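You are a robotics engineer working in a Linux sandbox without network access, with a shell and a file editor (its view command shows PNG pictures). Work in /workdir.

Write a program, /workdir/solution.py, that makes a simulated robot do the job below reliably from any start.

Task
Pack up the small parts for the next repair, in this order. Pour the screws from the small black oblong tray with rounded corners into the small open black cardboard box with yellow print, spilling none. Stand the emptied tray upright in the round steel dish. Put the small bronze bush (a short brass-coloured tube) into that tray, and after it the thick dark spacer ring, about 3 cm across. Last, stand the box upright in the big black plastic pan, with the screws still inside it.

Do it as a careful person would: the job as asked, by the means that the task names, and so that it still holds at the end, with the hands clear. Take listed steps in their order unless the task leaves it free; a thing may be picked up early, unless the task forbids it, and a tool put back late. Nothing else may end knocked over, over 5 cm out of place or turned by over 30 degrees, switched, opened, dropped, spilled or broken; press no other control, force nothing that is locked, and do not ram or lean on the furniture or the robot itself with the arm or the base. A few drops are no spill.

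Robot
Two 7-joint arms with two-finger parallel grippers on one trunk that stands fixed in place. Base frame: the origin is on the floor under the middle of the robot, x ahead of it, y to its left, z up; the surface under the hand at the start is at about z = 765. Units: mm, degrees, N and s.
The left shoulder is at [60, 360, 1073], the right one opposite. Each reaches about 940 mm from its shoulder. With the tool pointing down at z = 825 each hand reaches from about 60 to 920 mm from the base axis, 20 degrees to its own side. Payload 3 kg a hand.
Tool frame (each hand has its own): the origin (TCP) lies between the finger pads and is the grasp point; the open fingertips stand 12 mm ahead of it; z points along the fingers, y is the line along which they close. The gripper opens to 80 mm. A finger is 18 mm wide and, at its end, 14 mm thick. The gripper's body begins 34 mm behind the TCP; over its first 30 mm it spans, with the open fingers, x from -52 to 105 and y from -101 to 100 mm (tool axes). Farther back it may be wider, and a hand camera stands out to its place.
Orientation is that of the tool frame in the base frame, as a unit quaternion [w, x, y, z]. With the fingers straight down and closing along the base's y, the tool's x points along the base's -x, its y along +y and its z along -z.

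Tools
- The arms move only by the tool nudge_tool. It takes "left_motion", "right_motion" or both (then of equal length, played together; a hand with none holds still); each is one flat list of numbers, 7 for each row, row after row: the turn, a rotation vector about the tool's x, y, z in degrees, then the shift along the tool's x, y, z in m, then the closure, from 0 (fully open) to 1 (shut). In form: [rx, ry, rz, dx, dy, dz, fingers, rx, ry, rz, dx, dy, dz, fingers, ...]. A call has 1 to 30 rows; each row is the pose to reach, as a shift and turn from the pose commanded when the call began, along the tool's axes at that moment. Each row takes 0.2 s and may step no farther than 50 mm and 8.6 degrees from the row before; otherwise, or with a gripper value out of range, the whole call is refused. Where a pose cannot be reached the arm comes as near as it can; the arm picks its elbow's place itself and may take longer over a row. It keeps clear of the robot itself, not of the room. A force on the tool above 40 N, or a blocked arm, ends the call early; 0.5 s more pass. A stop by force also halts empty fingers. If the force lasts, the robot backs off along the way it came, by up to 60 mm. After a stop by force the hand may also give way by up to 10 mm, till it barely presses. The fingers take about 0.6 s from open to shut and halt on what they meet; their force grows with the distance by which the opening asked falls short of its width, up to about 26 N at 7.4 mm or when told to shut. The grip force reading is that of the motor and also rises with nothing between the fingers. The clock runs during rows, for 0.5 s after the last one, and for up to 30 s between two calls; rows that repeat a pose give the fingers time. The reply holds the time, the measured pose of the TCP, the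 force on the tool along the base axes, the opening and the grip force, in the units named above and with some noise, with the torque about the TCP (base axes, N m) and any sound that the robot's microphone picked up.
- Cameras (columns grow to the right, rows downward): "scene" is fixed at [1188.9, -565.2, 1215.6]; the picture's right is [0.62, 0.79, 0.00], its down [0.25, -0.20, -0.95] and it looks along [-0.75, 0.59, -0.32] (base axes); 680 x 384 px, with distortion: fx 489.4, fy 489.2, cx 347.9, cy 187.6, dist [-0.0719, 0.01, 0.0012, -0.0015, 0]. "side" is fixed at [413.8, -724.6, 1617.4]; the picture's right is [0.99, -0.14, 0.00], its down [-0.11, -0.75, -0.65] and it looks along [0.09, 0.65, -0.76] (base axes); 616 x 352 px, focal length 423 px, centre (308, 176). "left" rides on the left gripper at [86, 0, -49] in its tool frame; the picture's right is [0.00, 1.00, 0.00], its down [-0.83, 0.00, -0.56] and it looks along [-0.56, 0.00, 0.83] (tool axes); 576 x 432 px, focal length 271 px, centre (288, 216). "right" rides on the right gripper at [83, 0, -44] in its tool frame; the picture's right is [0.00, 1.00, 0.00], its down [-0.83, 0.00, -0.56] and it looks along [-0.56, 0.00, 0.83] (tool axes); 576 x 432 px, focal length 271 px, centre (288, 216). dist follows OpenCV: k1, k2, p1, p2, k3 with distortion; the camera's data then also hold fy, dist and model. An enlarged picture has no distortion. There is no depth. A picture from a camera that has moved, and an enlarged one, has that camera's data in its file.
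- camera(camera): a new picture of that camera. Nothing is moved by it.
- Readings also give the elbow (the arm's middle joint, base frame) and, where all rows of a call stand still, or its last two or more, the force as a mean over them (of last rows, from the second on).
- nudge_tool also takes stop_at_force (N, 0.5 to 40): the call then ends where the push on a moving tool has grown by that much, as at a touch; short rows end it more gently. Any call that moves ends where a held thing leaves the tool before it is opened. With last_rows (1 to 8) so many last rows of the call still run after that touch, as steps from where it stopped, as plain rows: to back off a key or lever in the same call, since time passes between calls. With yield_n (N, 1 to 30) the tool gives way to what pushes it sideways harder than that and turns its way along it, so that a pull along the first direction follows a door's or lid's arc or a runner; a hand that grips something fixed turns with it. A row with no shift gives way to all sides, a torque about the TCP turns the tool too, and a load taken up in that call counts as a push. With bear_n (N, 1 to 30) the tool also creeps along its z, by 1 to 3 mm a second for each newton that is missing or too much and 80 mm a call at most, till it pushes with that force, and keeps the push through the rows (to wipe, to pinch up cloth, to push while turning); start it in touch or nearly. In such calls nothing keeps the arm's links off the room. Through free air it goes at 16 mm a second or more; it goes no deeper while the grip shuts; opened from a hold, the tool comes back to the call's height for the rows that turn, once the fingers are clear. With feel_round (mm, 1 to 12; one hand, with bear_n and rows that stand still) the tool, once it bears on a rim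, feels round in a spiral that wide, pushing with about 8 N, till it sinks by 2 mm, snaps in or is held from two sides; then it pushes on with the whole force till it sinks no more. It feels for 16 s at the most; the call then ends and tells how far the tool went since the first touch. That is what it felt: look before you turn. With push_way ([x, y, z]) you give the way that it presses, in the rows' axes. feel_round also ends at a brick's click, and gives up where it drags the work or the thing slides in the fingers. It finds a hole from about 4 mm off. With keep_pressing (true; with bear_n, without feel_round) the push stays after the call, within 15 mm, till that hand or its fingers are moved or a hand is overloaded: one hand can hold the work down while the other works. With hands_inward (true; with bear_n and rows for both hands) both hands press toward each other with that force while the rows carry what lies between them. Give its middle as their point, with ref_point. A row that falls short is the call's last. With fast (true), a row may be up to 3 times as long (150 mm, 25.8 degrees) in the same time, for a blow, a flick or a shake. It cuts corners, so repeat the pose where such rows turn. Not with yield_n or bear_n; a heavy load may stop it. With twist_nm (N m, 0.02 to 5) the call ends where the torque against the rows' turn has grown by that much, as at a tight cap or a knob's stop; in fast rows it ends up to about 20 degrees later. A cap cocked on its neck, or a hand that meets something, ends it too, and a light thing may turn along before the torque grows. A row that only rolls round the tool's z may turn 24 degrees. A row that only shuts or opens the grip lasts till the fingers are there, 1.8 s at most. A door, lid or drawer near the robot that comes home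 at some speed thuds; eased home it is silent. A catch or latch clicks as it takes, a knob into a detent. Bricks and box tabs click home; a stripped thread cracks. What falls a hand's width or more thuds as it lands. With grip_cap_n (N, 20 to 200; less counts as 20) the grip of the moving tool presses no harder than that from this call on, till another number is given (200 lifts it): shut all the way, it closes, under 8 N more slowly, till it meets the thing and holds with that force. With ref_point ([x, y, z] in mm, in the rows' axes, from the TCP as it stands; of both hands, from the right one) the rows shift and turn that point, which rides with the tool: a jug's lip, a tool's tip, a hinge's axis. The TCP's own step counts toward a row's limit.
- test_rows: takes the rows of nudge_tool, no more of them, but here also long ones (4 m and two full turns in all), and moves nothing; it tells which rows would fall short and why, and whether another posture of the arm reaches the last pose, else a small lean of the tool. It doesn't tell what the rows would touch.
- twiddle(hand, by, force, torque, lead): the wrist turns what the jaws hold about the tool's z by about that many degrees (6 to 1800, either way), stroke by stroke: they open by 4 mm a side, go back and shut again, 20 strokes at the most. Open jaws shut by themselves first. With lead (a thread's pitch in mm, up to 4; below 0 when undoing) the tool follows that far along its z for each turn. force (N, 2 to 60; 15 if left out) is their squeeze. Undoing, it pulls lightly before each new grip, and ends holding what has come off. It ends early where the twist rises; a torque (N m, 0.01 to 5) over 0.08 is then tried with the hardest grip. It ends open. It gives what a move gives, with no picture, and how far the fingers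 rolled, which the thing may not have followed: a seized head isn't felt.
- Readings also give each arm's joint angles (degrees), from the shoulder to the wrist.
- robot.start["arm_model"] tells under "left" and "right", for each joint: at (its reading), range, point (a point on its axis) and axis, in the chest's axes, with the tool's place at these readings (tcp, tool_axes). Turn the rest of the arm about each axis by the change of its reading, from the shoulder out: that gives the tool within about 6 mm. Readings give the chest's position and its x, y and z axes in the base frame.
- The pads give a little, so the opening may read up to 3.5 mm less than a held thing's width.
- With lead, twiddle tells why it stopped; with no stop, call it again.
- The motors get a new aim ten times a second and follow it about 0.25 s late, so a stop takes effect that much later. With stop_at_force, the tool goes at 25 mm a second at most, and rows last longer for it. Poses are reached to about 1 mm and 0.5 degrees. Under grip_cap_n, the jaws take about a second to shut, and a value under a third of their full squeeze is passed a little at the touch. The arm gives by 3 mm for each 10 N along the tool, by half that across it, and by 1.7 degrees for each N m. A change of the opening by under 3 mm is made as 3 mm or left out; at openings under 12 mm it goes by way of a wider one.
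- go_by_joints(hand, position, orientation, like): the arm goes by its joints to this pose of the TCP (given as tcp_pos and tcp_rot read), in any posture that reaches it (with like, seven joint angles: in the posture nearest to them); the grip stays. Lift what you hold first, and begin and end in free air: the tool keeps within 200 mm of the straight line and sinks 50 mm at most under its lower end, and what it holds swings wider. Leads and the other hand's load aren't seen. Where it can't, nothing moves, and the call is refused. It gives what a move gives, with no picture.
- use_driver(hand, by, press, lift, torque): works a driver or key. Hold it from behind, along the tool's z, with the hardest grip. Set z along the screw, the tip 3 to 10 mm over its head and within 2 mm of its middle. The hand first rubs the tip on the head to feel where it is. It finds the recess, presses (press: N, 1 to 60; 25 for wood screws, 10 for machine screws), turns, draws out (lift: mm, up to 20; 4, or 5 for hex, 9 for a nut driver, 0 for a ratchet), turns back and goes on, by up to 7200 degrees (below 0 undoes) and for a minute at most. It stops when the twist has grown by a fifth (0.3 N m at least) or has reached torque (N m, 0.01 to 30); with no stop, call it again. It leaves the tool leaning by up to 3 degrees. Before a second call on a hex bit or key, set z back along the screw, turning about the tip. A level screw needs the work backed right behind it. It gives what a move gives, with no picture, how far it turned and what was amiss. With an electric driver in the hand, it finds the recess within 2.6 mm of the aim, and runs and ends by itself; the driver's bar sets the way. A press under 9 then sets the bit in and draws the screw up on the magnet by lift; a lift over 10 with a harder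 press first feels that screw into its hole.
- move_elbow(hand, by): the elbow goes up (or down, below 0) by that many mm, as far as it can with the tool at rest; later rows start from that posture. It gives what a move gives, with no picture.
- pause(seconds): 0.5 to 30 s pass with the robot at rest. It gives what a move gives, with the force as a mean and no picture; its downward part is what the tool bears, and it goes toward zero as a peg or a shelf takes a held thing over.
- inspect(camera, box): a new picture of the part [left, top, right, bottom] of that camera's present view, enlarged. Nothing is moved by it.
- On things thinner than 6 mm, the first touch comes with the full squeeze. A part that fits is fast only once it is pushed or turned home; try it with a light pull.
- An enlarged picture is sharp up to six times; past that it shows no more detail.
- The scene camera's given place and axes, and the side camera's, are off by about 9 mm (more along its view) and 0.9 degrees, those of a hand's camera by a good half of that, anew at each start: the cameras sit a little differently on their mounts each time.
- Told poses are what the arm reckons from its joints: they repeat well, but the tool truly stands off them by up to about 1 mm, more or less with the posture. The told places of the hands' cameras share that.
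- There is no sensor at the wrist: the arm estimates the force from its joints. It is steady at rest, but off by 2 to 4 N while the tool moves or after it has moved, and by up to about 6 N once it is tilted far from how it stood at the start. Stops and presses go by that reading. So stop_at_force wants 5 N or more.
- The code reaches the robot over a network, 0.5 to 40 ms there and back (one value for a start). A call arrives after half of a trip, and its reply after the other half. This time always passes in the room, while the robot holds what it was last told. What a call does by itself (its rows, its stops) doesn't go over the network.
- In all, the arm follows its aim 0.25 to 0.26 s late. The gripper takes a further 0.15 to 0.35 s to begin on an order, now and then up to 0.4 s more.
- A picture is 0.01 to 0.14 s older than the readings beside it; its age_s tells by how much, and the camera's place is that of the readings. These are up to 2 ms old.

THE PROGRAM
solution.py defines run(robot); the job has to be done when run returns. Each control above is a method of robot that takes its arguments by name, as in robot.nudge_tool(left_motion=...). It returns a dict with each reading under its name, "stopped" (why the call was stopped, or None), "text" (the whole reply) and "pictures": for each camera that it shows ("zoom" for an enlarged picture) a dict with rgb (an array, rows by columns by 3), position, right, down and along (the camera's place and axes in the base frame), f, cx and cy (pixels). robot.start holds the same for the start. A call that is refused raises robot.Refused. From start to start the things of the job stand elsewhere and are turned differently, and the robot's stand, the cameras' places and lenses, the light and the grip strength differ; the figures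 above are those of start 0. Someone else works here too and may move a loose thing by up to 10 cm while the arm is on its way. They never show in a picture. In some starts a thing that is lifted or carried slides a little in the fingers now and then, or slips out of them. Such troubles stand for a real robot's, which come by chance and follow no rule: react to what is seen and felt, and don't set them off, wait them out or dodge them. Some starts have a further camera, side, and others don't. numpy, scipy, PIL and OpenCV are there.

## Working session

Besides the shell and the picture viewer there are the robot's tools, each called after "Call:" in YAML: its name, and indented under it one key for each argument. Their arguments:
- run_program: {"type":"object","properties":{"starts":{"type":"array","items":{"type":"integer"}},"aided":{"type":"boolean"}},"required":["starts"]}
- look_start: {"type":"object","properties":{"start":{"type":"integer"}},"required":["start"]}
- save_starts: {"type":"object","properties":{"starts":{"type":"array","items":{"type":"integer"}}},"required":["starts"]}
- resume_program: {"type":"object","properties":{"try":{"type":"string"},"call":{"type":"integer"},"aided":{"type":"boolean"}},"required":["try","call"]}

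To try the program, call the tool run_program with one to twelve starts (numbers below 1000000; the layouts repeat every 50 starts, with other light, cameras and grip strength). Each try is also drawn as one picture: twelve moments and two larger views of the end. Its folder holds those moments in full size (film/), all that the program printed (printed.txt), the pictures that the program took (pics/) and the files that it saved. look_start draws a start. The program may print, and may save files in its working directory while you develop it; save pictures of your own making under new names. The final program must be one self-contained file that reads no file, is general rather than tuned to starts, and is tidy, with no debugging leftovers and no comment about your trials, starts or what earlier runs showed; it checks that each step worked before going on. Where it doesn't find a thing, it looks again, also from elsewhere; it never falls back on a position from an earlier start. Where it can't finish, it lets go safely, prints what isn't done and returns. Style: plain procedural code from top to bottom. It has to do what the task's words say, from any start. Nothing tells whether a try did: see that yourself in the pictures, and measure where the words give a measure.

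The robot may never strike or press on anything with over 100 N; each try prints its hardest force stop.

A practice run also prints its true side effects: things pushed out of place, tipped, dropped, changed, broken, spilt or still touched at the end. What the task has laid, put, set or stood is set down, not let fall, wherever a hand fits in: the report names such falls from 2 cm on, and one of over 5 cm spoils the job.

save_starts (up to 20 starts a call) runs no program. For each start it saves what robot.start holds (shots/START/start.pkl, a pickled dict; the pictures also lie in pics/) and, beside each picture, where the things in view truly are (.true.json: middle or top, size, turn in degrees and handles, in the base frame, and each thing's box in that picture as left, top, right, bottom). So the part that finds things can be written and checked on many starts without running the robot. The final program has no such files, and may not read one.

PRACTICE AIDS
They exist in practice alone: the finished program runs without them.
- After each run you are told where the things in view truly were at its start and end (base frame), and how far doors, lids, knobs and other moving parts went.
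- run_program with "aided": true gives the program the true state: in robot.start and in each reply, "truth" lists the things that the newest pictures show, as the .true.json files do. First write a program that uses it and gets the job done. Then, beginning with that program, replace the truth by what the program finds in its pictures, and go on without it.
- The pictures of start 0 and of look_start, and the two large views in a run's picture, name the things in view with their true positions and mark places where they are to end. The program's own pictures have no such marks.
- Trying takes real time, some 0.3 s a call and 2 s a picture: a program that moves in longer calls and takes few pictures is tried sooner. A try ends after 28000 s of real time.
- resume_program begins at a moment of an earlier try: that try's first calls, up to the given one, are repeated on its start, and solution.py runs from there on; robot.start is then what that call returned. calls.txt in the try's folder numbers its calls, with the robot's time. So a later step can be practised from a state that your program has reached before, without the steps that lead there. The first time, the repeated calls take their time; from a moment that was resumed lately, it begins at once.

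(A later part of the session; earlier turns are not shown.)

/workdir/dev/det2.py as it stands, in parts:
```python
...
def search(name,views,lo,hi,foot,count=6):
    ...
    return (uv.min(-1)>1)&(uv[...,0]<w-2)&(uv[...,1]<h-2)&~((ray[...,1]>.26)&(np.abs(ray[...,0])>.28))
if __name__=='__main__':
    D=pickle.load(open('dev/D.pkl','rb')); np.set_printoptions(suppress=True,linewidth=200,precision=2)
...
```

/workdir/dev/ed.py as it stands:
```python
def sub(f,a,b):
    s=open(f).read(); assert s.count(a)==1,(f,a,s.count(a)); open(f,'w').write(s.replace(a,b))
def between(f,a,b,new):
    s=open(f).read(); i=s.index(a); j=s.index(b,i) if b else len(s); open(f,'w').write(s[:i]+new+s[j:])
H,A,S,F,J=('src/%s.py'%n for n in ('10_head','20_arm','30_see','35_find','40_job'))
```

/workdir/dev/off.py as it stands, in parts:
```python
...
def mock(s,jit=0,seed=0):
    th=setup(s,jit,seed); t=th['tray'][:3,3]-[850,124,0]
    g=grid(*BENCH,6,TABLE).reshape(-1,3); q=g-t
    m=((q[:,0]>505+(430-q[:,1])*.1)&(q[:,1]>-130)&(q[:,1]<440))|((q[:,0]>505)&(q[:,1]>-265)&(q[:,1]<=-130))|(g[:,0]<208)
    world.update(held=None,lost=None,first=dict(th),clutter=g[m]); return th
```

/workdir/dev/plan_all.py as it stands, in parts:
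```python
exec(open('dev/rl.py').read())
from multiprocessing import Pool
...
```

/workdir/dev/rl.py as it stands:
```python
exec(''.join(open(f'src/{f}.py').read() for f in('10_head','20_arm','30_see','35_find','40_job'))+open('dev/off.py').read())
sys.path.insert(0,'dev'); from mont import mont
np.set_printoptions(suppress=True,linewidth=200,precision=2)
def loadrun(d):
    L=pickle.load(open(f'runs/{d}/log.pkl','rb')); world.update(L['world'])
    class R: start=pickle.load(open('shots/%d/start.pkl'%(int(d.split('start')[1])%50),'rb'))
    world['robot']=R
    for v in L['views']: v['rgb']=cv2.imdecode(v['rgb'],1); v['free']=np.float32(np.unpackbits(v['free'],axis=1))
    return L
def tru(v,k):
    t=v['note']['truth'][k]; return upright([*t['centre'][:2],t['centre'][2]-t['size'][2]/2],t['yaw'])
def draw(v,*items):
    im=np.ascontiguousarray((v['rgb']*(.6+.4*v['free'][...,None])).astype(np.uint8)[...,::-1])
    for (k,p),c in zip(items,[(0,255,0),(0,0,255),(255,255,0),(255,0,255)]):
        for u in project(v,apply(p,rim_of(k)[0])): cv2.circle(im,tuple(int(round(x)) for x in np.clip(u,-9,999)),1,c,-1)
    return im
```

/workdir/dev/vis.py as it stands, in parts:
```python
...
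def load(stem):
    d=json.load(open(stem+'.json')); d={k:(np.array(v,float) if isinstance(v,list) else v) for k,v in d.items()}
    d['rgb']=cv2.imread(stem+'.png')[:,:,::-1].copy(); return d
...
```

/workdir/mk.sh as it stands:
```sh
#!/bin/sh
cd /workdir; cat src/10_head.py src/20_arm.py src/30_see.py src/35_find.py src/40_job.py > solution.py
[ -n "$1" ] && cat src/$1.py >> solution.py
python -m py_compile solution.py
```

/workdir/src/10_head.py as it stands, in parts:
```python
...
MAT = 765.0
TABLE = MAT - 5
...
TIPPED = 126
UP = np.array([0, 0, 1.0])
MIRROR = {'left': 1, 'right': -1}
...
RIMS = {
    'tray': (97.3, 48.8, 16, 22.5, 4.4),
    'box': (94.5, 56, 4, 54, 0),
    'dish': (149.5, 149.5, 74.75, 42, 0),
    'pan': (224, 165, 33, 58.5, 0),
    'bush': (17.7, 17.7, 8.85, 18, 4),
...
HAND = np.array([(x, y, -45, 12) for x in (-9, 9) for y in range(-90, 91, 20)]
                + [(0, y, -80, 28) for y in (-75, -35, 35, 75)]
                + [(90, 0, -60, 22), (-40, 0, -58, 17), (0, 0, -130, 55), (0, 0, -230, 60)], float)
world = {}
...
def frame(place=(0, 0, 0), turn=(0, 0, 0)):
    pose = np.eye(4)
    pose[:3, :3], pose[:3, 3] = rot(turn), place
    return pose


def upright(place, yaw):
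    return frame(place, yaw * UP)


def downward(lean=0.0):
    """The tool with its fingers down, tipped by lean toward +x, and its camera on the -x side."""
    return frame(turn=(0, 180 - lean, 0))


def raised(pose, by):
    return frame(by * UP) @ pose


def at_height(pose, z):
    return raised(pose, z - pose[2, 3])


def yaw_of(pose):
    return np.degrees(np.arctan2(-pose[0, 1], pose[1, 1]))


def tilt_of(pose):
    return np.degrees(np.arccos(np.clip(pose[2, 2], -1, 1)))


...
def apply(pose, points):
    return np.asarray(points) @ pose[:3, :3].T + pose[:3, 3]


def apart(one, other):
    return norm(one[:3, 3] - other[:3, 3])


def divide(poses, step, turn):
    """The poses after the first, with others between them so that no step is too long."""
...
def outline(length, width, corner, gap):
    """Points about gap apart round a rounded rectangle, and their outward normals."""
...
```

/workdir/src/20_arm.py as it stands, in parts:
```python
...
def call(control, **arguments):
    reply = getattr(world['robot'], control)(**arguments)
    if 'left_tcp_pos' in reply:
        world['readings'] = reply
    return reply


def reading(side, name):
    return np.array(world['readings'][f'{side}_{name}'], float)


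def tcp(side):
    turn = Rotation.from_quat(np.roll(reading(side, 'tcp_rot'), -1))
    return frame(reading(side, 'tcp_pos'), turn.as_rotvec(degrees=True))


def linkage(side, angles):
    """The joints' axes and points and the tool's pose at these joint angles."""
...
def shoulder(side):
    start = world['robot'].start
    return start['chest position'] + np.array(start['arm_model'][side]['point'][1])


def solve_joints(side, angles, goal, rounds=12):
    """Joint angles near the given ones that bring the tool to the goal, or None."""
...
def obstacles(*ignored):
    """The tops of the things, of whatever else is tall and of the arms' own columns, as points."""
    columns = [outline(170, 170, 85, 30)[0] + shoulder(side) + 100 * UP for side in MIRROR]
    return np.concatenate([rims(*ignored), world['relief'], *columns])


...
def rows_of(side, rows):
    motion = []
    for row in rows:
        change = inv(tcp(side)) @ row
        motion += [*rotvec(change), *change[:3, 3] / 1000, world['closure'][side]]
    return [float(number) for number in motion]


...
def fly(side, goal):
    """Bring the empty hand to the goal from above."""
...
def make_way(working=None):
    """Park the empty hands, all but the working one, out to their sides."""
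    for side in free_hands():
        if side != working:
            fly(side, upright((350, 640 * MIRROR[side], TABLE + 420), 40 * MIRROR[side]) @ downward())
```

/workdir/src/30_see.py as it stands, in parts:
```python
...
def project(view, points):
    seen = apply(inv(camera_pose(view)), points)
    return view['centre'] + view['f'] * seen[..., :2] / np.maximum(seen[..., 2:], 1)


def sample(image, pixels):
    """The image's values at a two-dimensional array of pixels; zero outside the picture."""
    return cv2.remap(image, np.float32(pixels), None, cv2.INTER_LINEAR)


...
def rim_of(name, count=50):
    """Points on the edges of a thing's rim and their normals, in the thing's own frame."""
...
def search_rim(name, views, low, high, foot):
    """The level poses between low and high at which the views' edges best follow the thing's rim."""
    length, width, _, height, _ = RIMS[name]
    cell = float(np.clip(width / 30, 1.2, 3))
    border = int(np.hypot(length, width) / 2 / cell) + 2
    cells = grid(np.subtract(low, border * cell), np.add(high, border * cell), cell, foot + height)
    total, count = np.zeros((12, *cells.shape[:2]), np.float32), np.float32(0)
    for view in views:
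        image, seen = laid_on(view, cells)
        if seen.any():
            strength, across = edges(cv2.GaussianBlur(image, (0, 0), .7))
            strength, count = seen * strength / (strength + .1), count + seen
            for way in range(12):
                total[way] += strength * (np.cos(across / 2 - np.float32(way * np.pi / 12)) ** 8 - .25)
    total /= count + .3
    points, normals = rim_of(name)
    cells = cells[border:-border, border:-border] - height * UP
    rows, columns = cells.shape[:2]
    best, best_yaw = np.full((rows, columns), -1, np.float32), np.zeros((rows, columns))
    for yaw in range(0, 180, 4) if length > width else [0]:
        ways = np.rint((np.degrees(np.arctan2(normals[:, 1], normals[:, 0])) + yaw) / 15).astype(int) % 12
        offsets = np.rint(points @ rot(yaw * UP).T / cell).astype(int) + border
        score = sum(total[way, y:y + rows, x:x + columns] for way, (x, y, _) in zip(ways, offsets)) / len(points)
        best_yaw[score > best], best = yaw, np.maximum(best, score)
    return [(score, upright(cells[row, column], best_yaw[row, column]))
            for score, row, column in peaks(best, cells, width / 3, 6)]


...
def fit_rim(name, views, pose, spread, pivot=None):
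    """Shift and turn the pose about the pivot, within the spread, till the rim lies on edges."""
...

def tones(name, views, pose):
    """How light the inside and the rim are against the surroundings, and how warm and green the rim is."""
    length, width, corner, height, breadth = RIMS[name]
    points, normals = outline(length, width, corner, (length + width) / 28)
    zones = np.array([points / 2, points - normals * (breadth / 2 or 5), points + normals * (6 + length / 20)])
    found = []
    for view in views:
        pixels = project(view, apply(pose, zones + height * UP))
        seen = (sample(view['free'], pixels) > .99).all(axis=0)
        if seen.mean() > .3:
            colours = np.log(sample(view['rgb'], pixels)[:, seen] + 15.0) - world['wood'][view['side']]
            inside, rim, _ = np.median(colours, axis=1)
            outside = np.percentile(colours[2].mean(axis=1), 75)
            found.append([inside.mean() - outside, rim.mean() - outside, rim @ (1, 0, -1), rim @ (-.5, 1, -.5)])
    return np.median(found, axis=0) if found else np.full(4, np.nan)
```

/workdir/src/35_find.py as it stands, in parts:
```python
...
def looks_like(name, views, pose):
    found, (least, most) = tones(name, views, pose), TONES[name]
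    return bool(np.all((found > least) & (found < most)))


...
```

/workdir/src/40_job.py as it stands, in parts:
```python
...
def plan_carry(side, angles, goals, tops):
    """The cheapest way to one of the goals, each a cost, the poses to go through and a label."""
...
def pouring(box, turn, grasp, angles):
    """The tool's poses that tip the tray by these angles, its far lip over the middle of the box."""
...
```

View /tmp/m.png

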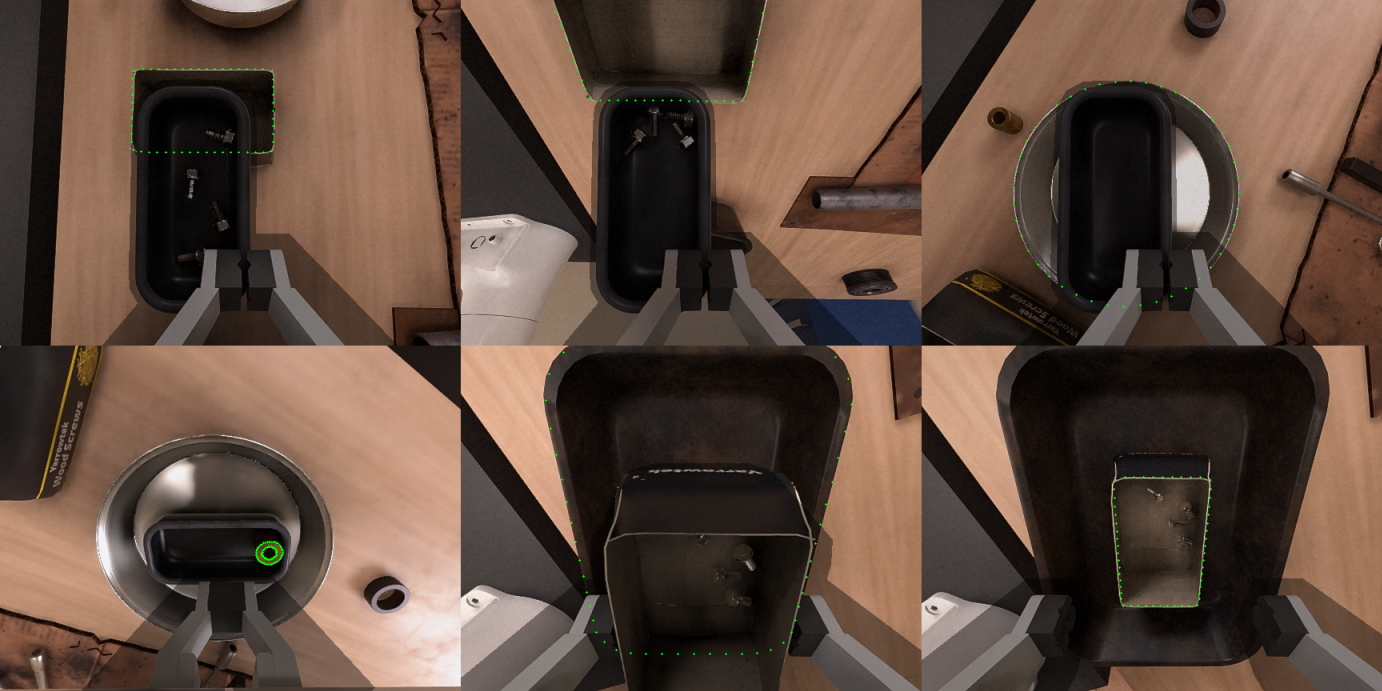

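```bash
cd /workdir && python - <<'E'
exec(open('dev/ed.py').read())
sub(S,"""    total /= count + .3
""","""    total /= count + .3
    shown = np.float32(np.broadcast_to(count > 0, cells.shape[:2]))
""")
sub(S,"""        score = sum(total[way, y:y + rows, x:x + columns] for way, (x, y, _) in zip(ways, offsets)) / len(points)
""","""        score = sum(total[way, y:y + rows, x:x + columns] for way, (x, y, _) in zip(ways, offsets))
        score /= .3 * len(points) + .7 * sum(shown[y:y + rows, x:x + columns] for x, y, _ in offsets)
""")
between(S,"def tones(",None,'''def visible(name, views, pose):
    """The part of the thing's rim that the views show."""
    rim = apply(pose, rim_of(name)[0])[None]
    return np.any([sample(view['free'], project(view, rim)) > .99 for view in views], axis=0).mean()


def tones(name, views, pose):
    """How light the inside and the rim are against the surroundings, and how warm and green the rim is."""
    length, width, corner, height, breadth = RIMS[name]
    points, normals = outline(length, width, corner, (length + width) / 28)
    zones = np.array([points / 2, points - normals * (breadth / 2 or 5), points + normals * (6 + length / 20)])
    found = []
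    for view in views:
        pixels = project(view, apply(pose, zones + height * UP))
        seen = sample(view['free'], pixels) > .99
        if seen.mean(axis=1).min() > .2:
            colours = np.log(sample(view['rgb'], pixels) + 15.0) - world['wood'][view['side']]
            inside, rim = (np.median(colours[zone, seen[zone]], axis=0) for zone in (0, 1))
            outside = np.percentile(colours[2, seen[2]].mean(axis=1), 75)
            found.append([inside.mean() - outside, rim.mean() - outside, rim @ (1, 0, -1), rim @ (-.5, 1, -.5)])
    return np.median(found, axis=0) if found else np.full(4, np.nan)
''')
E
cat > dev/ev1.py <<'E'
# true / false fit statistics for the single looks
exec(open('dev/rl.py').read())
from multiprocessing import Pool
def asks(v):
    n=v['note']; by=n['by']; h=n['held'] and n['held']['name']
    if 'asks' in n: return n['asks']
    if by[-1]!='look': return []
    if h: return {'tray':['box' if 'pour' in by else 'dish'],'box':['pan'],'bush':['tray'],'ring':['tray']}[h]
    return [k for k in RIMS if k in n['truth'] and norm((tru(v,k)-n['tcp'])[:2,3])<45]
def one(d):
    L=loadrun(d); out=[]
    for i,v in enumerate(L['views']):
        for k in asks(v):
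            T=tru(v,k); sp=(2,2,0,0,0,2*(RIMS[k][0]>RIMS[k][1]))
            if visible(k,[v],T)<.1: continue
            s,p=fit_rim(k,[v],T,sp); c=search_rim(k,[v],T[:2,3]-125,T[:2,3]+125,T[2,3])
            good=[apart(q,T)<8 for _,q in c]; rank=good.index(True) if any(good) else -1
            fs=[(fit_rim(k,[v],q,sp)) for (sc,q),g in zip(c[:4],good) if not g]
            fs=sorted([(a,visible(k,[v],q),looks_like(k,[v],q),apart(q,T)) for a,q in fs if apart(q,T)>6],reverse=True)
            ok=[f for f in fs if f[2]]
            out.append('%-4s %s %2d %-5s fit %.2f vis %.2f err %s rank %d %.2f %s %s | F %s | Fok %s'%(k,d[-2:],i,v['note']['held']['name'] if v['note']['held'] else '',s,visible(k,[v],T),(p-T)[:2,3].round(1),rank,c[rank][0],'ok' if looks_like(k,[v],p) else 'NO',tones(k,[v],p),'%.2f v%.1f'%fs[0][:2] if fs else '','%.2f v%.1f d%.0f'%(ok[0][:2]+ok[0][3:]) if ok else ''))
    return out
if __name__=='__main__':
  with Pool(2) as P:
    print('\n'.join(sorted(sum(P.map(one,sys.argv[1:]),[]))))
E
OMP_NUM_THREADS=1 python dev/ev1.py 014_start0 014_start1 014_start3 | tr -s ' '
```

```text
box t0 19 tray fit 0.39 vis 0.67 err [-0.2 -1. ] rank 0 0.36 NO [nan nan nan nan] | F 0.35 v0.4 | Fok 0.35 v0.4 d164
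box t0 20 tray fit 0.22 vis 0.39 err [-0.2 1. ] rank 0 0.28 ok [-1.05 -1.18 -0.09 0.03] | F 0.34 v0.4 | Fok 
box t0 33 fit 0.39 vis 1.00 err [ 1.8 -1.3] rank 0 0.45 ok [-0.84 -1.2 -0.09 0.05] | F 0.26 v1.0 | Fok 0.26 v1.0 d12
box t0 35 fit 0.43 vis 1.00 err [-0.6 -1.1] rank 0 0.32 NO [ 0.65 0.46 -0.16 0.03] | F 0.26 v0.6 | Fok 0.23 v0.9 d58
box t1 37 tray fit 0.41 vis 0.65 err [-1. -0.4] rank 0 0.38 NO [nan nan nan nan] | F 0.39 v0.3 | Fok 
box t1 38 tray fit 0.31 vis 0.41 err [-0.3 -1.4] rank 0 0.28 ok [-0.89 -1.34 -0.04 0.03] | F 0.29 v0.3 | Fok 0.29 v0.3 d33
box t1 51 fit 0.37 vis 1.00 err [-1.1 -1.9] rank 0 0.36 ok [-1. -1. -0.14 0.02] | F 0.31 v0.4 | Fok 0.28 v1.0 d13
box t1 53 fit 0.46 vis 1.00 err [ 0.2 -2. ] rank 0 0.39 NO [ 0.47 0.41 -0.16 0.02] | F 0.26 v1.0 | Fok 0.22 v0.5 d142
box t3 19 tray fit 0.41 vis 0.74 err [ 0. -1.] rank 0 0.36 ok [-1.02 -1.3 -0.02 0.05] | F 0.35 v0.5 | Fok 0.26 v0.6 d27
box t3 20 tray fit 0.39 vis 0.70 err [ 0.2 -1.8] rank 0 0.30 ok [-0.83 -0.87 -0.14 0.03] | F 0.30 v0.3 | Fok 0.20 v0.6 d23
box t3 33 fit 0.35 vis 1.00 err [-0.9 -2. ] rank 0 0.31 ok [-0.77 -0.68 -0.13 0.03] | F 0.25 v0.4 | Fok 0.25 v0.4 d124
box t3 35 fit 0.36 vis 1.00 err [1.5 1. ] rank 0 0.38 NO [-0.08 -0.03 -0.04 0.06] | F 0.20 v1.0 | Fok 0.18 v0.8 d81
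bush t0 25 fit 0.41 vis 1.00 err [-0.2 -0.1] rank 0 0.36 ok [-1.76 -0.64 0.31 0.1 ] | F 0.10 v1.0 | Fok 0.10 v1.0 d11
bush t0 27 fit 0.44 vis 1.00 err [-0.4 0.1] rank 0 0.44 NO [-0.22 0.89 0.34 0.13] | F 0.09 v1.0 | Fok 
bush t0 28 fit 0.45 vis 1.00 err [ 0.2 -0.4] rank 0 0.42 NO [-0.39 0.67 0.35 0.12] | F 0.15 v1.0 | Fok 
bush t0 29 fit 0.48 vis 1.00 err [ 0.5 -0.1] rank 0 0.46 ok [-1.27 -0.09 0.33 0.11] | F 0.13 v1.0 | Fok 
bush t0 32 fit 0.45 vis 1.00 err [-0.1 0.5] rank 0 0.47 NO [-0.94 0.31 0.33 0.11] | F 0.14 v1.0 | Fok 
bush t1 43 fit 0.38 vis 1.00 err [-0.5 -0.5] rank 0 0.36 ok [-1.42 -0.7 0.38 0.12] | F 0.11 v1.0 | Fok 0.11 v1.0 d12
bush t1 45 fit 0.42 vis 1.00 err [-0.1 -0.5] rank 0 0.44 NO [-0.12 0.65 0.36 0.13] | F 0.11 v1.0 | Fok 
bush t1 46 fit 0.42 vis 1.00 err [-0.5 -0.4] rank 0 0.43 NO [-0.14 0.55 0.4 0.13] | F 0.11 v1.0 | Fok 
bush t1 47 fit 0.40 vis 1.00 err [-0.8 -0.8] rank 0 0.39 ok [-0.87 -0.18 0.41 0.12] | F 0.10 v1.0 | Fok 
bush t1 50 fit 0.41 vis 1.00 err [ 0.5 -0. ] rank 0 0.39 ok [-1.03 -0.35 0.41 0.15] | F 0.12 v1.0 | Fok 
bush t3 25 fit 0.42 vis 1.00 err [-0.5 -1.2] rank 0 0.38 ok [-1.44 -0.76 0.42 0.15] | F 0.10 v1.0 | Fok 0.10 v1.0 d12
bush t3 27 fit 0.40 vis 1.00 err [-0.5 -0.7] rank 0 0.40 NO [-0.07 0.64 0.41 0.14] | F 0.10 v1.0 | Fok 
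bush t3 28 fit 0.40 vis 1.00 err [-0.9 -0.8] rank 0 0.40 NO [-0.15 0.49 0.45 0.15] | F 0.10 v0.9 | Fok 
bush t3 29 fit 0.40 vis 1.00 err [ 0. -1.] rank 0 0.40 ok [-0.87 -0.21 0.41 0.14] | F 0.09 v0.9 | Fok 
bush t3 32 fit 0.41 vis 1.00 err [ 0.6 -0.5] rank 0 0.38 ok [-1.07 -0.06 0.36 0.12] | F 0.16 v1.0 | Fok 
dish t0 23 tray fit 0.41 vis 0.57 err [-0.6 -0.4] rank 0 0.26 NO [nan nan nan nan] | F 0.07 v0.6 | Fok 0.07 v0.6 d129
dish t0 24 fit 0.38 vis 0.70 err [-0.7 -0.4] rank 0 0.35 ok [-0.15 -0.87 -0.29 0.02] | F 0.08 v0.8 | Fok 0.08 v0.8 d55
dish t0 27 fit 0.34 vis 0.70 err [-0.5 -0.7] rank 0 0.34 ok [-0.96 -0.89 -0.27 0.01] | F 0.12 v0.2 | Fok 0.12 v0.2 d96
dish t0 28 fit 0.33 vis 0.73 err [ 1.3 -0.5] rank 0 0.31 ok [-1.63 -0.86 -0.23 0.02] | F 0.07 v0.5 | Fok 0.07 v0.5 d116
dish t0 29 fit 0.32 vis 0.73 err [ 1.1 -0.4] rank 0 0.31 ok [-1.31 -0.81 -0.24 0.01] | F 0.07 v0.5 | Fok 0.07 v0.5 d148
dish t0 32 fit 0.29 vis 0.75 err [-0.9 -0.8] rank 0 0.33 ok [-0.9 -0.8 -0.28 0.02] | F 0.15 v0.3 | Fok 0.15 v0.3 d94
dish t1 41 tray fit 0.35 vis 0.55 err [-1.1 -0.3] rank 0 0.27 ok [ 0.47 -0.56 -0.3 0.04] | F 0.08 v0.2 | Fok 0.02 v0.8 d46
dish t1 45 fit 0.28 vis 0.75 err [ 0.1 -1.2] rank 0 0.32 ok [-1.16 -0.31 -0.28 0.02] | F 0.16 v0.2 | Fok 0.08 v0.4 d155
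dish t1 46 fit 0.27 vis 0.73 err [ 0.7 -0.4] rank 0 0.32 ok [-1.71 -0.65 -0.28 0.01] | F 0.08 v0.5 | Fok 0.08 v0.5 d123
dish t1 47 fit 0.26 vis 0.73 err [ 0.2 -1.2] rank 0 0.32 ok [-1.5 -0.47 -0.24 0.02] | F 0.08 v0.4 | Fok 0.08 v0.4 d133
dish t1 50 fit 0.36 vis 0.68 err [ 0.2 -1.2] rank 0 0.30 ok [-0.54 -0.64 -0.26 0.02] | F 0.14 v0.1 | Fok 
dish t3 23 tray fit 0.36 vis 0.57 err [0.1 0.6] rank 0 0.25 NO [nan nan nan nan] | F 0.06 v0.5 | Fok 0.04 v0.7 d124
dish t3 24 fit 0.32 vis 0.68 err [0.3 0.8] rank 0 0.30 ok [-0.14 -0.64 -0.24 0.01] | F 0.04 v0.7 | Fok 0.03 v0.9 d103
dish t3 27 fit 0.35 vis 0.70 err [ 0.7 -1. ] rank 0 0.36 ok [-1.19 -0.85 -0.17 0.03] | F 0.09 v0.4 | Fok 0.08 v0.3 d148
dish t3 28 fit 0.38 vis 0.70 err [ 0.5 -1.1] rank 0 0.37 ok [-1.65 -0.89 -0.21 0.04] | F 0.10 v0.2 | Fok 0.06 v0.6 d119
dish t3 29 fit 0.40 vis 0.73 err [ 0.7 -1.1] rank 0 0.36 ok [-1.46 -0.86 -0.16 0.04] | F 0.10 v0.2 | Fok 0.08 v0.5 d124
dish t3 32 fit 0.39 vis 0.75 err [ 1. -0.6] rank 0 0.34 ok [-1.07 -0.89 -0.22 0.02] | F 0.10 v0.3 | Fok 0.10 v0.3 d93
pan t0 34 box fit 0.25 vis 0.37 err [-1.9 -4.9] rank 0 0.25 NO [nan nan nan nan] | F 0.28 v0.3 | Fok 0.28 v0.3 d90
pan t0 35 fit 0.36 vis 0.58 err [-0.2 -0.6] rank 0 0.32 ok [-1.43 -1.15 -0.14 -0.02] | F 0.30 v0.5 | Fok 0.30 v0.5 d63
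pan t1 52 box fit 0.38 vis 0.50 err [-0.3 -0.5] rank -1 0.14 ok [-1.55 -1.26 -0.24 -0.02] | F 0.28 v0.3 | Fok 0.28 v0.3 d47
pan t1 53 fit 0.32 vis 0.60 err [-1.3 0.5] rank 0 0.36 ok [-1.51 -1.08 -0.22 0. ] | F 0.24 v0.5 | Fok 0.24 v0.5 d65
pan t3 34 box fit 0.33 vis 0.52 err [ 1.2 -2.1] rank 0 0.26 ok [-1.29 -0.96 -0.25 0.01] | F 0.27 v0.3 | Fok 0.27 v0.3 d53
pan t3 35 fit 0.34 vis 0.58 err [ 1.8 -1. ] rank 0 0.34 ok [-1.84 -1.13 -0.25 -0. ] | F 0.24 v0.4 | Fok 0.22 v0.5 d65
ring t0 30 fit 0.31 vis 1.00 err [-0. 0.1] rank 0 0.28 ok [-1. -1.02 -0.35 -0.08] | F 0.09 v1.0 | Fok 0.09 v1.0 d8
ring t0 32 fit 0.37 vis 1.00 err [-0. 0.2] rank 0 0.32 NO [-0.45 0.14 -0.35 -0.07] | F 0.17 v1.0 | Fok 
ring t1 48 fit 0.35 vis 1.00 err [-0.1 -1.1] rank 0 0.35 ok [-1.01 -1.02 -0.31 -0.06] | F 0.05 v1.0 | Fok 
ring t1 50 fit 0.44 vis 1.00 err [ 0.5 -0.4] rank 0 0.42 NO [-0.84 0.04 -0.33 -0.05] | F 0.17 v1.0 | Fok 
ring t3 30 fit 0.41 vis 1.00 err [0.2 1.1] rank 0 0.37 ok [-1.35 -0.85 -0.35 -0.08] | F 0.16 v0.4 | Fok 0.16 v0.4 d133
ring t3 32 fit 0.39 vis 1.00 err [-0. 0.2] rank 0 0.37 NO [-0.65 0.08 -0.34 -0.06] | F 0.17 v1.0 | Fok 0.13 v1.0 d25
tray t0 18 fit 0.38 vis 0.79 err [0.1 0.4] rank 0 0.40 ok [-0.37 0.27 -0.43 -0.02] | F 0.20 v1.0 | Fok 
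tray t0 24 fit 0.38 vis 0.79 err [ 0.5 -0.5] rank 0 0.39 ok [-1.43 -0.84 -0.43 -0.02] | F 0.23 v0.9 | Fok 0.23 v0.9 d12
tray t0 26 bush fit 0.32 vis 0.65 err [-1.2 0.9] rank 0 0.31 ok [-0.78 0.13 -0.45 -0.03] | F 0.14 v1.0 | Fok 0.14 v1.0 d44
tray t0 27 fit 0.35 vis 1.00 err [-1. 0.6] rank 0 0.37 ok [-1.1 -0.12 -0.44 -0.03] | F 0.22 v0.5 | Fok 0.22 v0.5 d45
tray t0 28 fit 0.35 vis 0.73 err [ 0.7 -0.2] rank 0 0.32 ok [-0.94 -0.08 -0.45 -0.03] | F 0.17 v0.5 | Fok 0.17 v0.5 d32
tray t0 29 fit 0.34 vis 0.73 err [ 0.5 -0.1] rank 0 0.32 ok [-0.91 -0.12 -0.44 -0.03] | F 0.19 v0.5 | Fok 0.19 v0.5 d124
tray t0 31 ring fit 0.32 vis 0.58 err [-0.9 0.4] rank 0 0.28 ok [-0.62 -0.04 -0.46 -0.04] | F 0.16 v0.4 | Fok 0.13 v1.0 d44
tray t0 32 fit 0.35 vis 0.97 err [-0.9 0.5] rank 0 0.34 ok [-1.27 -0.31 -0.45 -0.03] | F 0.17 v0.9 | Fok 0.17 v0.9 d27
tray t1 36 fit 0.36 vis 0.79 err [-0.4 1.1] rank 0 0.40 ok [-0.32 0.37 -0.42 -0.01] | F 0.27 v0.8 | Fok 
tray t1 42 fit 0.36 vis 0.79 err [ 0.2 -0.4] rank 0 0.39 NO [-1.71 -0.97 -0.42 -0.02] | F 0.23 v0.9 | Fok 0.15 v0.8 d44
tray t1 44 bush fit 0.31 vis 0.66 err [0.1 0.4] rank 0 0.33 ok [-0.77 -0.05 -0.4 -0.02] | F 0.17 v0.5 | Fok 0.17 v0.5 d34
tray t1 45 fit 0.39 vis 1.00 err [-0.6 0.4] rank 0 0.40 ok [-1.12 -0.23 -0.41 -0.02] | F 0.25 v0.5 | Fok 0.25 v0.5 d43
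tray t1 46 fit 0.34 vis 0.75 err [-0. 0.5] rank 0 0.33 ok [-0.98 -0.03 -0.41 -0.03] | F 0.18 v0.5 | Fok 0.18 v0.5 d34
tray t1 47 fit 0.36 vis 0.74 err [ 0.5 -0. ] rank 0 0.36 ok [-0.87 -0.05 -0.41 -0.02] | F 0.16 v0.5 | Fok 0.16 v0.5 d33
tray t1 49 ring fit 0.37 vis 0.53 err [ 1. -0.1] rank 0 0.29 ok [-1.85 -0.88 -0.42 -0.01] | F 0.19 v0.4 | Fok 
tray t1 50 fit 0.35 vis 0.82 err [ 1.2 -0.2] rank 0 0.35 ok [-1.77 -0.76 -0.42 -0.02] | F 0.26 v0.4 | Fok 0.26 v0.4 d48
tray t3 18 fit 0.38 vis 0.78 err [1.5 0.9] rank 0 0.38 ok [-0.46 0.26 -0.39 -0.02] | F 0.21 v0.8 | Fok 
tray t3 24 fit 0.37 vis 0.71 err [-0.5 -0. ] rank 0 0.37 NO [-1.53 -0.96 -0.38 -0.02] | F 0.23 v0.6 | Fok 
tray t3 26 bush fit 0.33 vis 0.65 err [0.5 0.4] rank 0 0.31 ok [-0.61 0.16 -0.4 -0.01] | F 0.20 v0.5 | Fok 0.15 v1.0 d44
tray t3 27 fit 0.41 vis 1.00 err [0.6 0.5] rank 0 0.39 ok [-1.21 -0.25 -0.39 -0.02] | F 0.30 v0.4 | Fok 0.30 v0.4 d45
tray t3 28 fit 0.32 vis 0.74 err [0.4 0.3] rank 0 0.33 ok [-0.75 0.1 -0.41 -0.02] | F 0.15 v0.5 | Fok 0.15 v0.5 d37
tray t3 29 fit 0.36 vis 0.73 err [ 0.9 -0.3] rank 0 0.32 ok [-0.66 0.14 -0.4 -0.02] | F 0.19 v0.5 | Fok 0.16 v1.0 d44
tray t3 31 ring fit 0.33 vis 0.60 err [ 1.7 -0.5] rank 0 0.31 ok [-0.67 0.12 -0.44 -0.05] | F 0.22 v0.4 | Fok 0.15 v0.8 d12
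tray t3 32 fit 0.41 vis 1.00 err [ 1.2 -0.4] rank 0 0.38 ok [-1.12 -0.14 -0.44 -0.02] | F 0.24 v0.6 | Fok 0.24 v0.6 d46
```

```bash
cd /workdir && cat > /tmp/a.py <<'E'
exec(open('dev/rl.py').read())
L=loadrun('014_start2')
for e in L['log']:
    if 158<e[1]<205: print(e[0],e[1],e[2][:3,3].round(),'z',e[2][:3,2],'y',e[2][:3,1],e[4],e[7])
v=L['views'][40]; print(v['note']['by'],v['note']['things']['box'],v['note']['held'])
for i in (39,40,41,42): v=L['views'][i]; print(i,v['note']['clock'],v['note']['by'],tru(v,'box')[:3,3],yaw_of(tru(v,'box')),v['note']['things']['box'][:3,3],tilt_of(v['note']['things']['box']))
E
python /tmp/a.py
```

```text
go_by_joints 159.1 [810.  70. 960.] z [ 0.53 -0.29 -0.8 ] y [-0.47 -0.88  0.  ] 12.6 None
nudge_tool 160.4 [810.  71. 856.] z [ 0.53 -0.29 -0.8 ] y [-0.47 -0.88  0.  ] 12.6 None
nudge_tool 161.8 [808.  71. 825.] z [ 0.53 -0.29 -0.8 ] y [-0.47 -0.88  0.  ] 12.6 None
nudge_tool 164.5 [809.  71. 794.] z [ 0.53 -0.29 -0.8 ] y [-0.47 -0.88  0.  ] 12.6 None
nudge_tool 166.0 [809.  71. 794.] z [ 0.53 -0.28 -0.8 ] y [-0.47 -0.88 -0.01] 2.4 None
nudge_tool 166.9 [808.  72. 803.] z [ 0.53 -0.28 -0.8 ] y [-0.47 -0.89  0.  ] 2.4 tray
nudge_tool 168.4 [809.  70. 856.] z [ 0.53 -0.29 -0.8 ] y [-0.47 -0.88  0.  ] 2.4 tray
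nudge_tool 173.9 [ 383. -109.  869.] z [ 0.48  0.37 -0.8 ] y [ 0.62 -0.78  0.  ] 2.4 tray
nudge_tool 175.2 [ 323. -134.  868.] z [ 0.4   0.45 -0.8 ] y [ 0.74 -0.67 -0.  ] 2.4 tray
nudge_tool 176.5 [ 322. -135.  869.] z [ 0.41  0.46 -0.79] y [ 0.74 -0.67 -0.01] 2.4 tray
nudge_tool 177.6 [ 322. -135.  875.] z [ 0.41  0.46 -0.79] y [ 0.74 -0.67 -0.01] 2.4 tray
nudge_tool 182.8 [ 322. -136.  874.] z [ 0.44  0.47 -0.76] y [ 0.73 -0.69  0.  ] 2.4 tray
nudge_tool 187.5 [ 346. -111.  912.] z [-0.09 -0.1  -0.99] y [ 0.73 -0.68  0.  ] 2.4 tray
nudge_tool 191.5 [385. -67. 908.] z [-0.54 -0.59 -0.61] y [ 0.73 -0.68  0.01] 2.4 tray
nudge_tool 196.4 [410. -42. 892.] z [-0.66 -0.73 -0.19] y [ 0.74 -0.67  0.01] 2.4 tray
nudge_tool 197.6 [412. -38. 887.] z [-0.67 -0.73 -0.11] y [ 0.74 -0.68  0.  ] 2.4 tray
nudge_tool 202.5 [ 328. -130.  897.] z [ 0.22  0.23 -0.95] y [ 0.73 -0.68  0.01] 2.4 tray
nudge_tool 204.0 [ 320. -138.  876.] z [ 0.42  0.45 -0.79] y [ 0.73 -0.68  0.  ] 2.4 tray
['pour', 'pick', 'pick', 'look'] [[  0.74   0.67   0.   363.65]
 [ -0.67   0.74   0.   -57.02]
 [  0.     0.     1.   759.28]
 [  0.     0.     0.     1.  ]] None
39 151.8 ['recover', 'recover', 'find', 'look_round'] [365. -58. 760.] -43.0 [251.34 -52.38 760.  ] 0.0
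40 160.4 ['pour', 'pick', 'pick', 'look'] [365. -58. 760.] -43.0 [363.65 -57.02 759.28] 1.4787793334710982e-06
41 175.2 ['run', 'pour', 'carry', 'look'] [365. -58. 760.] -43.0 [363.65 -57.02 759.28] 1.4787793334710982e-06
42 182.8 ['run', 'pour', 'carry', 'look'] [365. -58. 760.] -43.0 [365. -58. 760.] 0.0
```

```bash
cd /workdir && grep -rn "test_rows" --include=*.py . | grep -v "^./runs" | head -5; grep -rln "test_rows" runs/*/solution.py | head; grep -rh -i "fall short\|would fall\|reached" runs/00*/printed.txt | cut -c1-400 | head -8
```

```text
./src/exp1.py:8:            t=call('test_rows',**{side+'_motion':rows_of(side,divide([tcp(side),P],40,7.5))})['text']
runs/005_start0/solution.py
runs/007_start3/solution.py
runs/008_start3/solution.py
runs/011_start3/solution.py
[850, 20, 793] -30 left hand would fall short: row 4, 5, 6, 7 (row 4: joint 7 at its end (1 is at the shoulder); short by 17.0 mm and 1.0 degrees; another posture of the arm reaches the last pose)
[850, 20, 793] -40 left hand would fall short: row 6, 7 (row 6: joint 7 at its end (1 is at the shoulder); short by 19.0 mm and 0.0 degrees; another posture of the arm reaches the last pose)
[876, 11, 793] -30 left hand would fall short: row 4, 5, 6, 7 (row 4: joint 7 at its end (1 is at the shoulder); short by 32.0 mm and 1.0 degrees; no clear posture reaches the last pose from here)
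[876, 11, 793] -40 left hand would fall short: row 5, 6, 7 (row 5: joint 7 at its end (1 is at the shoulder); short by 15.0 mm and 0.0 degrees; another posture of the arm reaches the last pose)
[876, 11, 793] -50 left hand would fall short: row 7 (row 7: joint 7 at its end (1 is at the shoulder); short by 21.0 mm and 1.0 degrees; another posture of the arm reaches the last pose)
[885, 5, 793] -30 left hand would fall short: row 4, 5, 6, 7, 8 (row 4: joint 7 at its end (1 is at the shoulder); short by 18.0 mm and 1.0 degrees; no clear posture reaches the last pose from here)
[885, 5, 793] -40 left hand would fall short: row 6, 7, 8 (row 6: joint 7 at its end (1 is at the shoulder); short by 34.0 mm and 0.0 degrees; another posture of the arm reaches the last pose)
[885, 5, 793] -50 left hand would fall short: row 8 (row 8: joint 7 at its end (1 is at the shoulder); short by 36.0 mm and 1.0 degrees; another posture of the arm reaches the last pose)
```

```bash
cd /workdir && sed -n '105,109p' runs/014_start2/calls.txt; cat src/10_head.py src/20_arm.py > solution.py; cat >> solution.py <<'E'
def run(robot):
    world.update(robot=robot, readings=robot.start, closure={'left':1.0,'right':0.0},held=None)
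    print(robot.start['text'][:900]); print(reading('left','joint angles'),reading('left','elbow'),reading('right','joint angles'),reading('right','elbow'))
    T=tcp('left')
    for a in (0,2,4,8):
        g=T@frame(turn=(0,a,0)); r=call('test_rows',left_motion=rows_of('left',[g])); print(a,g[2,2].round(2),list(r),r['text'][:300])
        g=T@frame(turn=(0,-a,0)); r=call('test_rows',left_motion=rows_of('left',[g])); print(-a,g[2,2].round(2),r['text'][:300])
E
```

```text
105 173.9 s nudge_tool
106 175.2 s nudge_tool
107 175.2 s camera
108 176.5 s nudge_tool
109 177.6 s nudge_tool
```

Call:
resume_program:
  try: "014_start2"
  call: 108

```text
start 2: the program ran to its end; ended at 177 s after 8 calls; force stops 0; side effects: screw tray is still touched; picture: runs/015_start2/film.png
truly, at the start (base frame, mm): screw tray middle [850.0, 74.0, 776.0], turned -28.0 degrees; box of wood screws middle [251.0, -52.0, 786.0], turned 7.0 degrees; screw middle [838.0, 72.0, 772.0], turned -4.0 degrees; screw middle [858.0, 80.0, 772.0], turned 146.0 degrees; screw middle [874.0, 59.0, 772.0], turned 46.0 degrees; steel parts dish middle [374.0, 113.0, 781.0], turned -179.0 degrees; bronze bush middle [391.0, -184.0, 769.0], turned -46.0 degrees; spacer ring middle [248.0, 114.0, 766.0], turned -70.0 degrees; drain pan middle [320.0, -346.0, 789.0], turned -153.0 degrees; compressor shaft middle [576.0, 304.0, 878.0], turned to -0.0 degrees (shut 0.0, open 360.0); compressor middle [580.0, 311.0, 820.0], turned -90.0 degrees; socket wrench middle [534.0, 200.0, 768.0], turned 4.0 degrees; hook pick middle [597.0, 169.0, 769.0], turned -32.0 degrees; wire scrap middle [545.0, 84.0, 766.0], turned -82.0 degrees; cold chisel middle [629.0, 233.0, 770.0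], turned 1.0 degrees; 8 mm spanner middle [661.0, 174.0, 767.0], turned 147.0 degrees
truly, at the end (base frame, mm): screw tray middle [330.0, -95.0, 848.0], turned 48.0 degrees; box of wood screws middle [365.0, -58.0, 786.0], turned -43.0 degrees; steel parts dish middle [374.0, 113.0, 781.0], turned -179.0 degrees; bronze bush middle [391.0, -184.0, 769.0], turned -46.0 degrees; spacer ring middle [248.0, 114.0, 766.0], turned -70.0 degrees; drain pan middle [320.0, -346.0, 789.0], turned -153.0 degrees; screwdriver middle [670.0, -101.0, 778.0], turned 17.0 degrees; extension bar middle [614.0, 44.0, 770.0], turned -164.0 degrees; deep socket middle [642.0, 5.0, 773.0], turned -129.0 degrees; long nose pliers handle middle [682.0, -128.0, 770.0], turned to 0.0 degrees (shut 0.0, open 32.0); long nose pliers middle [695.0, -141.0, 770.0], turned 14.0 degrees; socket wrench middle [534.0, 200.0, 768.0], turned 4.0 degrees; puller tip middle [703.0, 15.0, 774.0], slid to -0.0 (shut -50.0, open 20.0); hook pick middle [597.0, 169.0, 769.0], turned -32.0 degrees; thrust washer middle [688.0, 52.0, 766.0], turned -90.0 degrees; club hammer middle [669.0, -194.0, 780.0], turned 6.0 degrees
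truly, parts that move: compressor shaft turns from 0 (shut) to 360 (open) degrees: -0 at the start, -0 to -0 on the way, -0 at the end; puller left jaw turns from -8 (shut) to 30 (open) degrees: -0 at the start, -0 to 0.1 on the way, 0.1 at the end; puller tip slides from -50 (shut) to 20 (open) mm: -0 at the start, -0 to -0 on the way, -0 at the end; puller screw turns from 0 (shut) to 360 (open) degrees: -0 at the start, -0 to -0 on the way, -0 at the end; long nose pliers handle turns from 0 (shut) to 32 (open) degrees: 0 at the start, 0 to 0 on the way, 0 at the end; puller right jaw turns from -8 (shut) to 30 (open) degrees: -0 at the start, -0 to -0 on the way, -0 at the end; pulley bearing turns from 0 (shut) to 360 (open) degrees: -0 at the start, -0 to -0 on the way, -0 at the end
clock: 176.5
left_tcp_pos: [321.8, -135.3, 869.0]
left_tcp_rot: [-0.134, 0.865, 0.381, 0.298]
left_force: [0.8, -3.5, -1.0]
left_moment: [0.36, 0.2, 0.0]
left_opening: 2.4
left_finger_force: 39.6
left_joint angles: [131.2, 60.8, -67.7, 110.5, 23.5, 62.2, -78.5]
left_elbow: [-73.9, 91.0, 1200.2]
left hand out of reach, approached as far as the arm can: row 2 (row 2: the arm would meet the other arm; short by 2.0 mm and 3.0 degrees)
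right_tcp_pos: [350.3, -640.3, 1180.1]
right_tcp_rot: [-0.001, 0.341, 0.94, 0.001]
right_force: [-0.1, 0.6, -1.0]
right_moment: [0.03, 0.01, 0.03]
right_opening: 0.0
right_finger_force: 31.4
right_joint angles: [-43.8, -28.2, -0.2, 130.8, 0.0, 77.5, -4.1]
right_elbow: [3.8, -307.1, 1390.1]
left joints allow a turn about the tool's z of: [0.0, 0.0]
chest position: [-0.0, 0.1, 1072.9]
chest axes: [[1.0, 0.0, 0.0], [0.0, 1.0, 0.0], [0.0, 0.0, 1.0]]
[131.2  60.8 -67.7 110.5  23.5  62.2 -78.5] [ -73.9   91.  1200.2] [-43.8 -28.2  -0.2 130.8   0.   77.5  -4.1] [   3.8 -307.1 1390.1]
0 -0.79 ['stopped', 'text', 'every row is in reach', 'pictures'] every row is in reach
0 -0.79 every row is in reach
2 -0.76 ['stopped', 'text', 'every row is in reach', 'pictures'] every row is in reach
-2 -0.81 every row is in reach
4 -0.74 ['stopped', 'text', 'left hand would fall short', 'pictures'] left hand would fall short: row 1 (row 1: the arm would meet the other arm; short by 0.0 mm and 4.0 degrees; no clear posture reaches the last pose from here; it does with the tool turned by [7.0, 8.0, 10.0] degrees about the base axes)
-4 -0.83 every row is in reach
8 -0.69 ['stopped', 'text', 'left hand would fall short', 'pictures'] left hand would fall short: row 1 (row 1: the arm would meet the other arm; short by 0.0 mm and 8.0 degrees; no clear posture reaches the last pose from here; it does with the tool turned by [7.0, 8.0, 11.0] degrees about the base axes)
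-8 -0.86 every row is in reach
```

```bash
cd /workdir && cat src/10_head.py src/20_arm.py src/30_see.py src/35_find.py src/40_job.py > solution.py; cat >> solution.py <<'E'
import pickle
def run(robot):
    world.update(robot=robot, readings=robot.start, closure={'left':0.0,'right':0.0},held=None,relief=np.zeros((0,3)),things={'tray':upright((850,74,MAT),-28)})
    rng=np.random.default_rng(0); out=[]; tops=obstacles()
    def probe(side,goals,kind):
        a=reading(side,'joint angles')
        c,way,label=plan_carry(side,a,goals,tops)
        if way is None: return 0
        poses=way+[g for g in goals if g[2] is label][0][1][1:]
        t=call('test_rows',**{side+'_motion':rows_of(side,poses)})['text']
        out.append((kind,side,a,poses,c,t)); return 1
    for side,n in (('left',170),('right',80)):
        make_way(side)
        g=frame((-34, -21.5, 28), 180 * UP) @ downward(-37)
        T=upright((850,74,MAT),-28) if side=='left' else upright((420,0,TABLE),40)
        fly(side,at_height(T@g,900)); k=0
        while k<n:
            box=upright((rng.uniform(240,520),MIRROR[side]*rng.uniform(-300,150),TABLE),rng.uniform(0,360))
            k+=probe(side,[(0,pouring(box,90,g,np.linspace(0,TIPPED,7)),'a')],'pour')
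        fly(side,upright((430,0,900),-MIRROR[side]*40)@downward(-12)); k=0
        while k<150:
            p=upright((rng.uniform(230,480),MIRROR[side]*rng.uniform(-350,560),TABLE+20),rng.uniform(0,360))@downward(-rng.choice([0,12,25,25,37]))
            k+=probe(side,[(0,[raised(p,60),p],'a')],'put')
    pickle.dump(out,open('probe.pkl','wb'))
E
```

```text
(no output)
```

Call:
run_program:
  starts: [2]

```text
start 2: the program ran to its end; ended at 250 s after 563 calls; force stops 0; side effects: none; picture: runs/016_start2/film.png
truly, at the start (base frame, mm): screw tray middle [850.0, 74.0, 776.0], turned -28.0 degrees; box of wood screws middle [251.0, -52.0, 786.0], turned 7.0 degrees; screw middle [838.0, 72.0, 772.0], turned -4.0 degrees; screw middle [858.0, 80.0, 772.0], turned 146.0 degrees; screw middle [874.0, 59.0, 772.0], turned 46.0 degrees; steel parts dish middle [374.0, 113.0, 781.0], turned -179.0 degrees; bronze bush middle [391.0, -184.0, 769.0], turned -46.0 degrees; spacer ring middle [248.0, 114.0, 766.0], turned -70.0 degrees; drain pan middle [320.0, -346.0, 789.0], turned -153.0 degrees; compressor shaft middle [576.0, 304.0, 878.0], turned to -0.0 degrees (shut 0.0, open 360.0); compressor middle [580.0, 311.0, 820.0], turned -90.0 degrees; socket wrench middle [534.0, 200.0, 768.0], turned 4.0 degrees; hook pick middle [597.0, 169.0, 769.0], turned -32.0 degrees; wire scrap middle [545.0, 84.0, 766.0], turned -82.0 degrees; cold chisel middle [629.0, 233.0, 770.0], turned 1.0 degrees; 8 mm spanner middle [661.0, 174.0, 767.0], turned 147.0 degrees
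truly, at the end (base frame, mm): screw tray middle [850.0, 74.0, 776.0], turned -28.0 degrees; box of wood screws middle [251.0, -52.0, 786.0], turned 7.0 degrees; screw middle [838.0, 72.0, 772.0], turned -4.0 degrees; screw middle [858.0, 80.0, 772.0], turned 146.0 degrees; screw middle [874.0, 59.0, 772.0], turned 46.0 degrees; steel parts dish middle [374.0, 113.0, 781.0], turned -179.0 degrees; bronze bush middle [391.0, -184.0, 769.0], turned -46.0 degrees; spacer ring middle [248.0, 114.0, 766.0], turned -70.0 degrees; drain pan middle [320.0, -346.0, 789.0], turned -153.0 degrees; wire scrap middle [548.0, 60.0, 766.0], turned -20.0 degrees; wire scrap middle [545.0, 84.0, 766.0], turned -82.0 degrees; extension bar middle [614.0, 44.0, 770.0], turned -164.0 degrees; deep socket middle [642.0, 5.0, 773.0], turned -129.0 degrees; socket wrench middle [534.0, 200.0, 768.0], turned 4.0 degrees; screwdriver middle [670.0, -101.0, 778.0], turned 17.0 degrees; hook pick middle [597.0, 169.0, 769.0], turned -32.0 degrees
truly, parts that move: compressor shaft turns from 0 (shut) to 360 (open) degrees: -0 at the start, -0 to -0 on the way, -0 at the end; puller left jaw turns from -8 (shut) to 30 (open) degrees: -0 at the start, -0 to -0 on the way, -0 at the end; puller screw turns from 0 (shut) to 360 (open) degrees: -0 at the start, -0 to -0 on the way, -0 at the end; puller right jaw turns from -8 (shut) to 30 (open) degrees: -0 at the start, -0 to -0 on the way, -0 at the end; puller tip slides from -50 (shut) to 20 (open) mm: -0 at the start, -0 to -0 on the way, -0 at the end; long nose pliers handle turns from 0 (shut) to 32 (open) degrees: 0 at the start, 0 to 0 on the way, 0 at the end
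```

```bash
cd /workdir && ./mk.sh cheat; cat > dev/probe.py <<'E'
exec(open('dev/rl.py').read())
import re,collections
mock(2); P=pickle.load(open('runs/016_start2/probe.pkl','rb')); rows=[]
for kind,side,a,poses,c,t in P:
    other=shoulder('right' if side=='left' else 'left'); own=shoulder(side)
    low, high = np.transpose(world['robot'].start['arm_model'][side]['range'])
    f=[]
    for q in divide([linkage(side,a)[2]]+poses,60,16):
        a=solve_joints(side,a,q); ax,pt,tool=linkage(side,a)
        hand=apply(tool,HAND[:,:3])
        f.append([norm((pt[5]-other)[:2]),norm((pt[5]-own)[:2]),(norm((hand-other)[:,:2],axis=1)-HAND[:,3]).min(),(norm((hand-own)[:,:2],axis=1)-HAND[:,3]).min(),pt[5][0],*np.minimum(a-low,high-a)])
    m=re.search(r'\(row \d+: ([^;(]*)',t)
    rows.append((kind,side,m.group(1) if m else 'ok',c,np.min(f,axis=0),t))
print(collections.Counter(r[:3] for r in rows))
print('wristOther wristOwn handOther handOwn wristx slack1..7')
for why in sorted({r[2] for r in rows}):
    F=np.array([[r[3],*r[4]] for r in rows if r[2]==why])
    print(why,len(F))
    if why=='ok': print(np.percentile(F,[0,2,5,10,50,90],axis=0).round().astype(int))
    else: print(F[np.argsort(F[:,0])][:14].round().astype(int))
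E
python dev/probe.py
```

```text
Traceback (most recent call last):
  File "/workdir/dev/probe.py", line 9, in <module>
    a=solve_joints(side,a,q); ax,pt,tool=linkage(side,a)
                                         ~~~~~~~^^^^^^^^
  File "<string>", line 174, in linkage
TypeError: unsupported operand type(s) for -: 'NoneType' and 'float'
```

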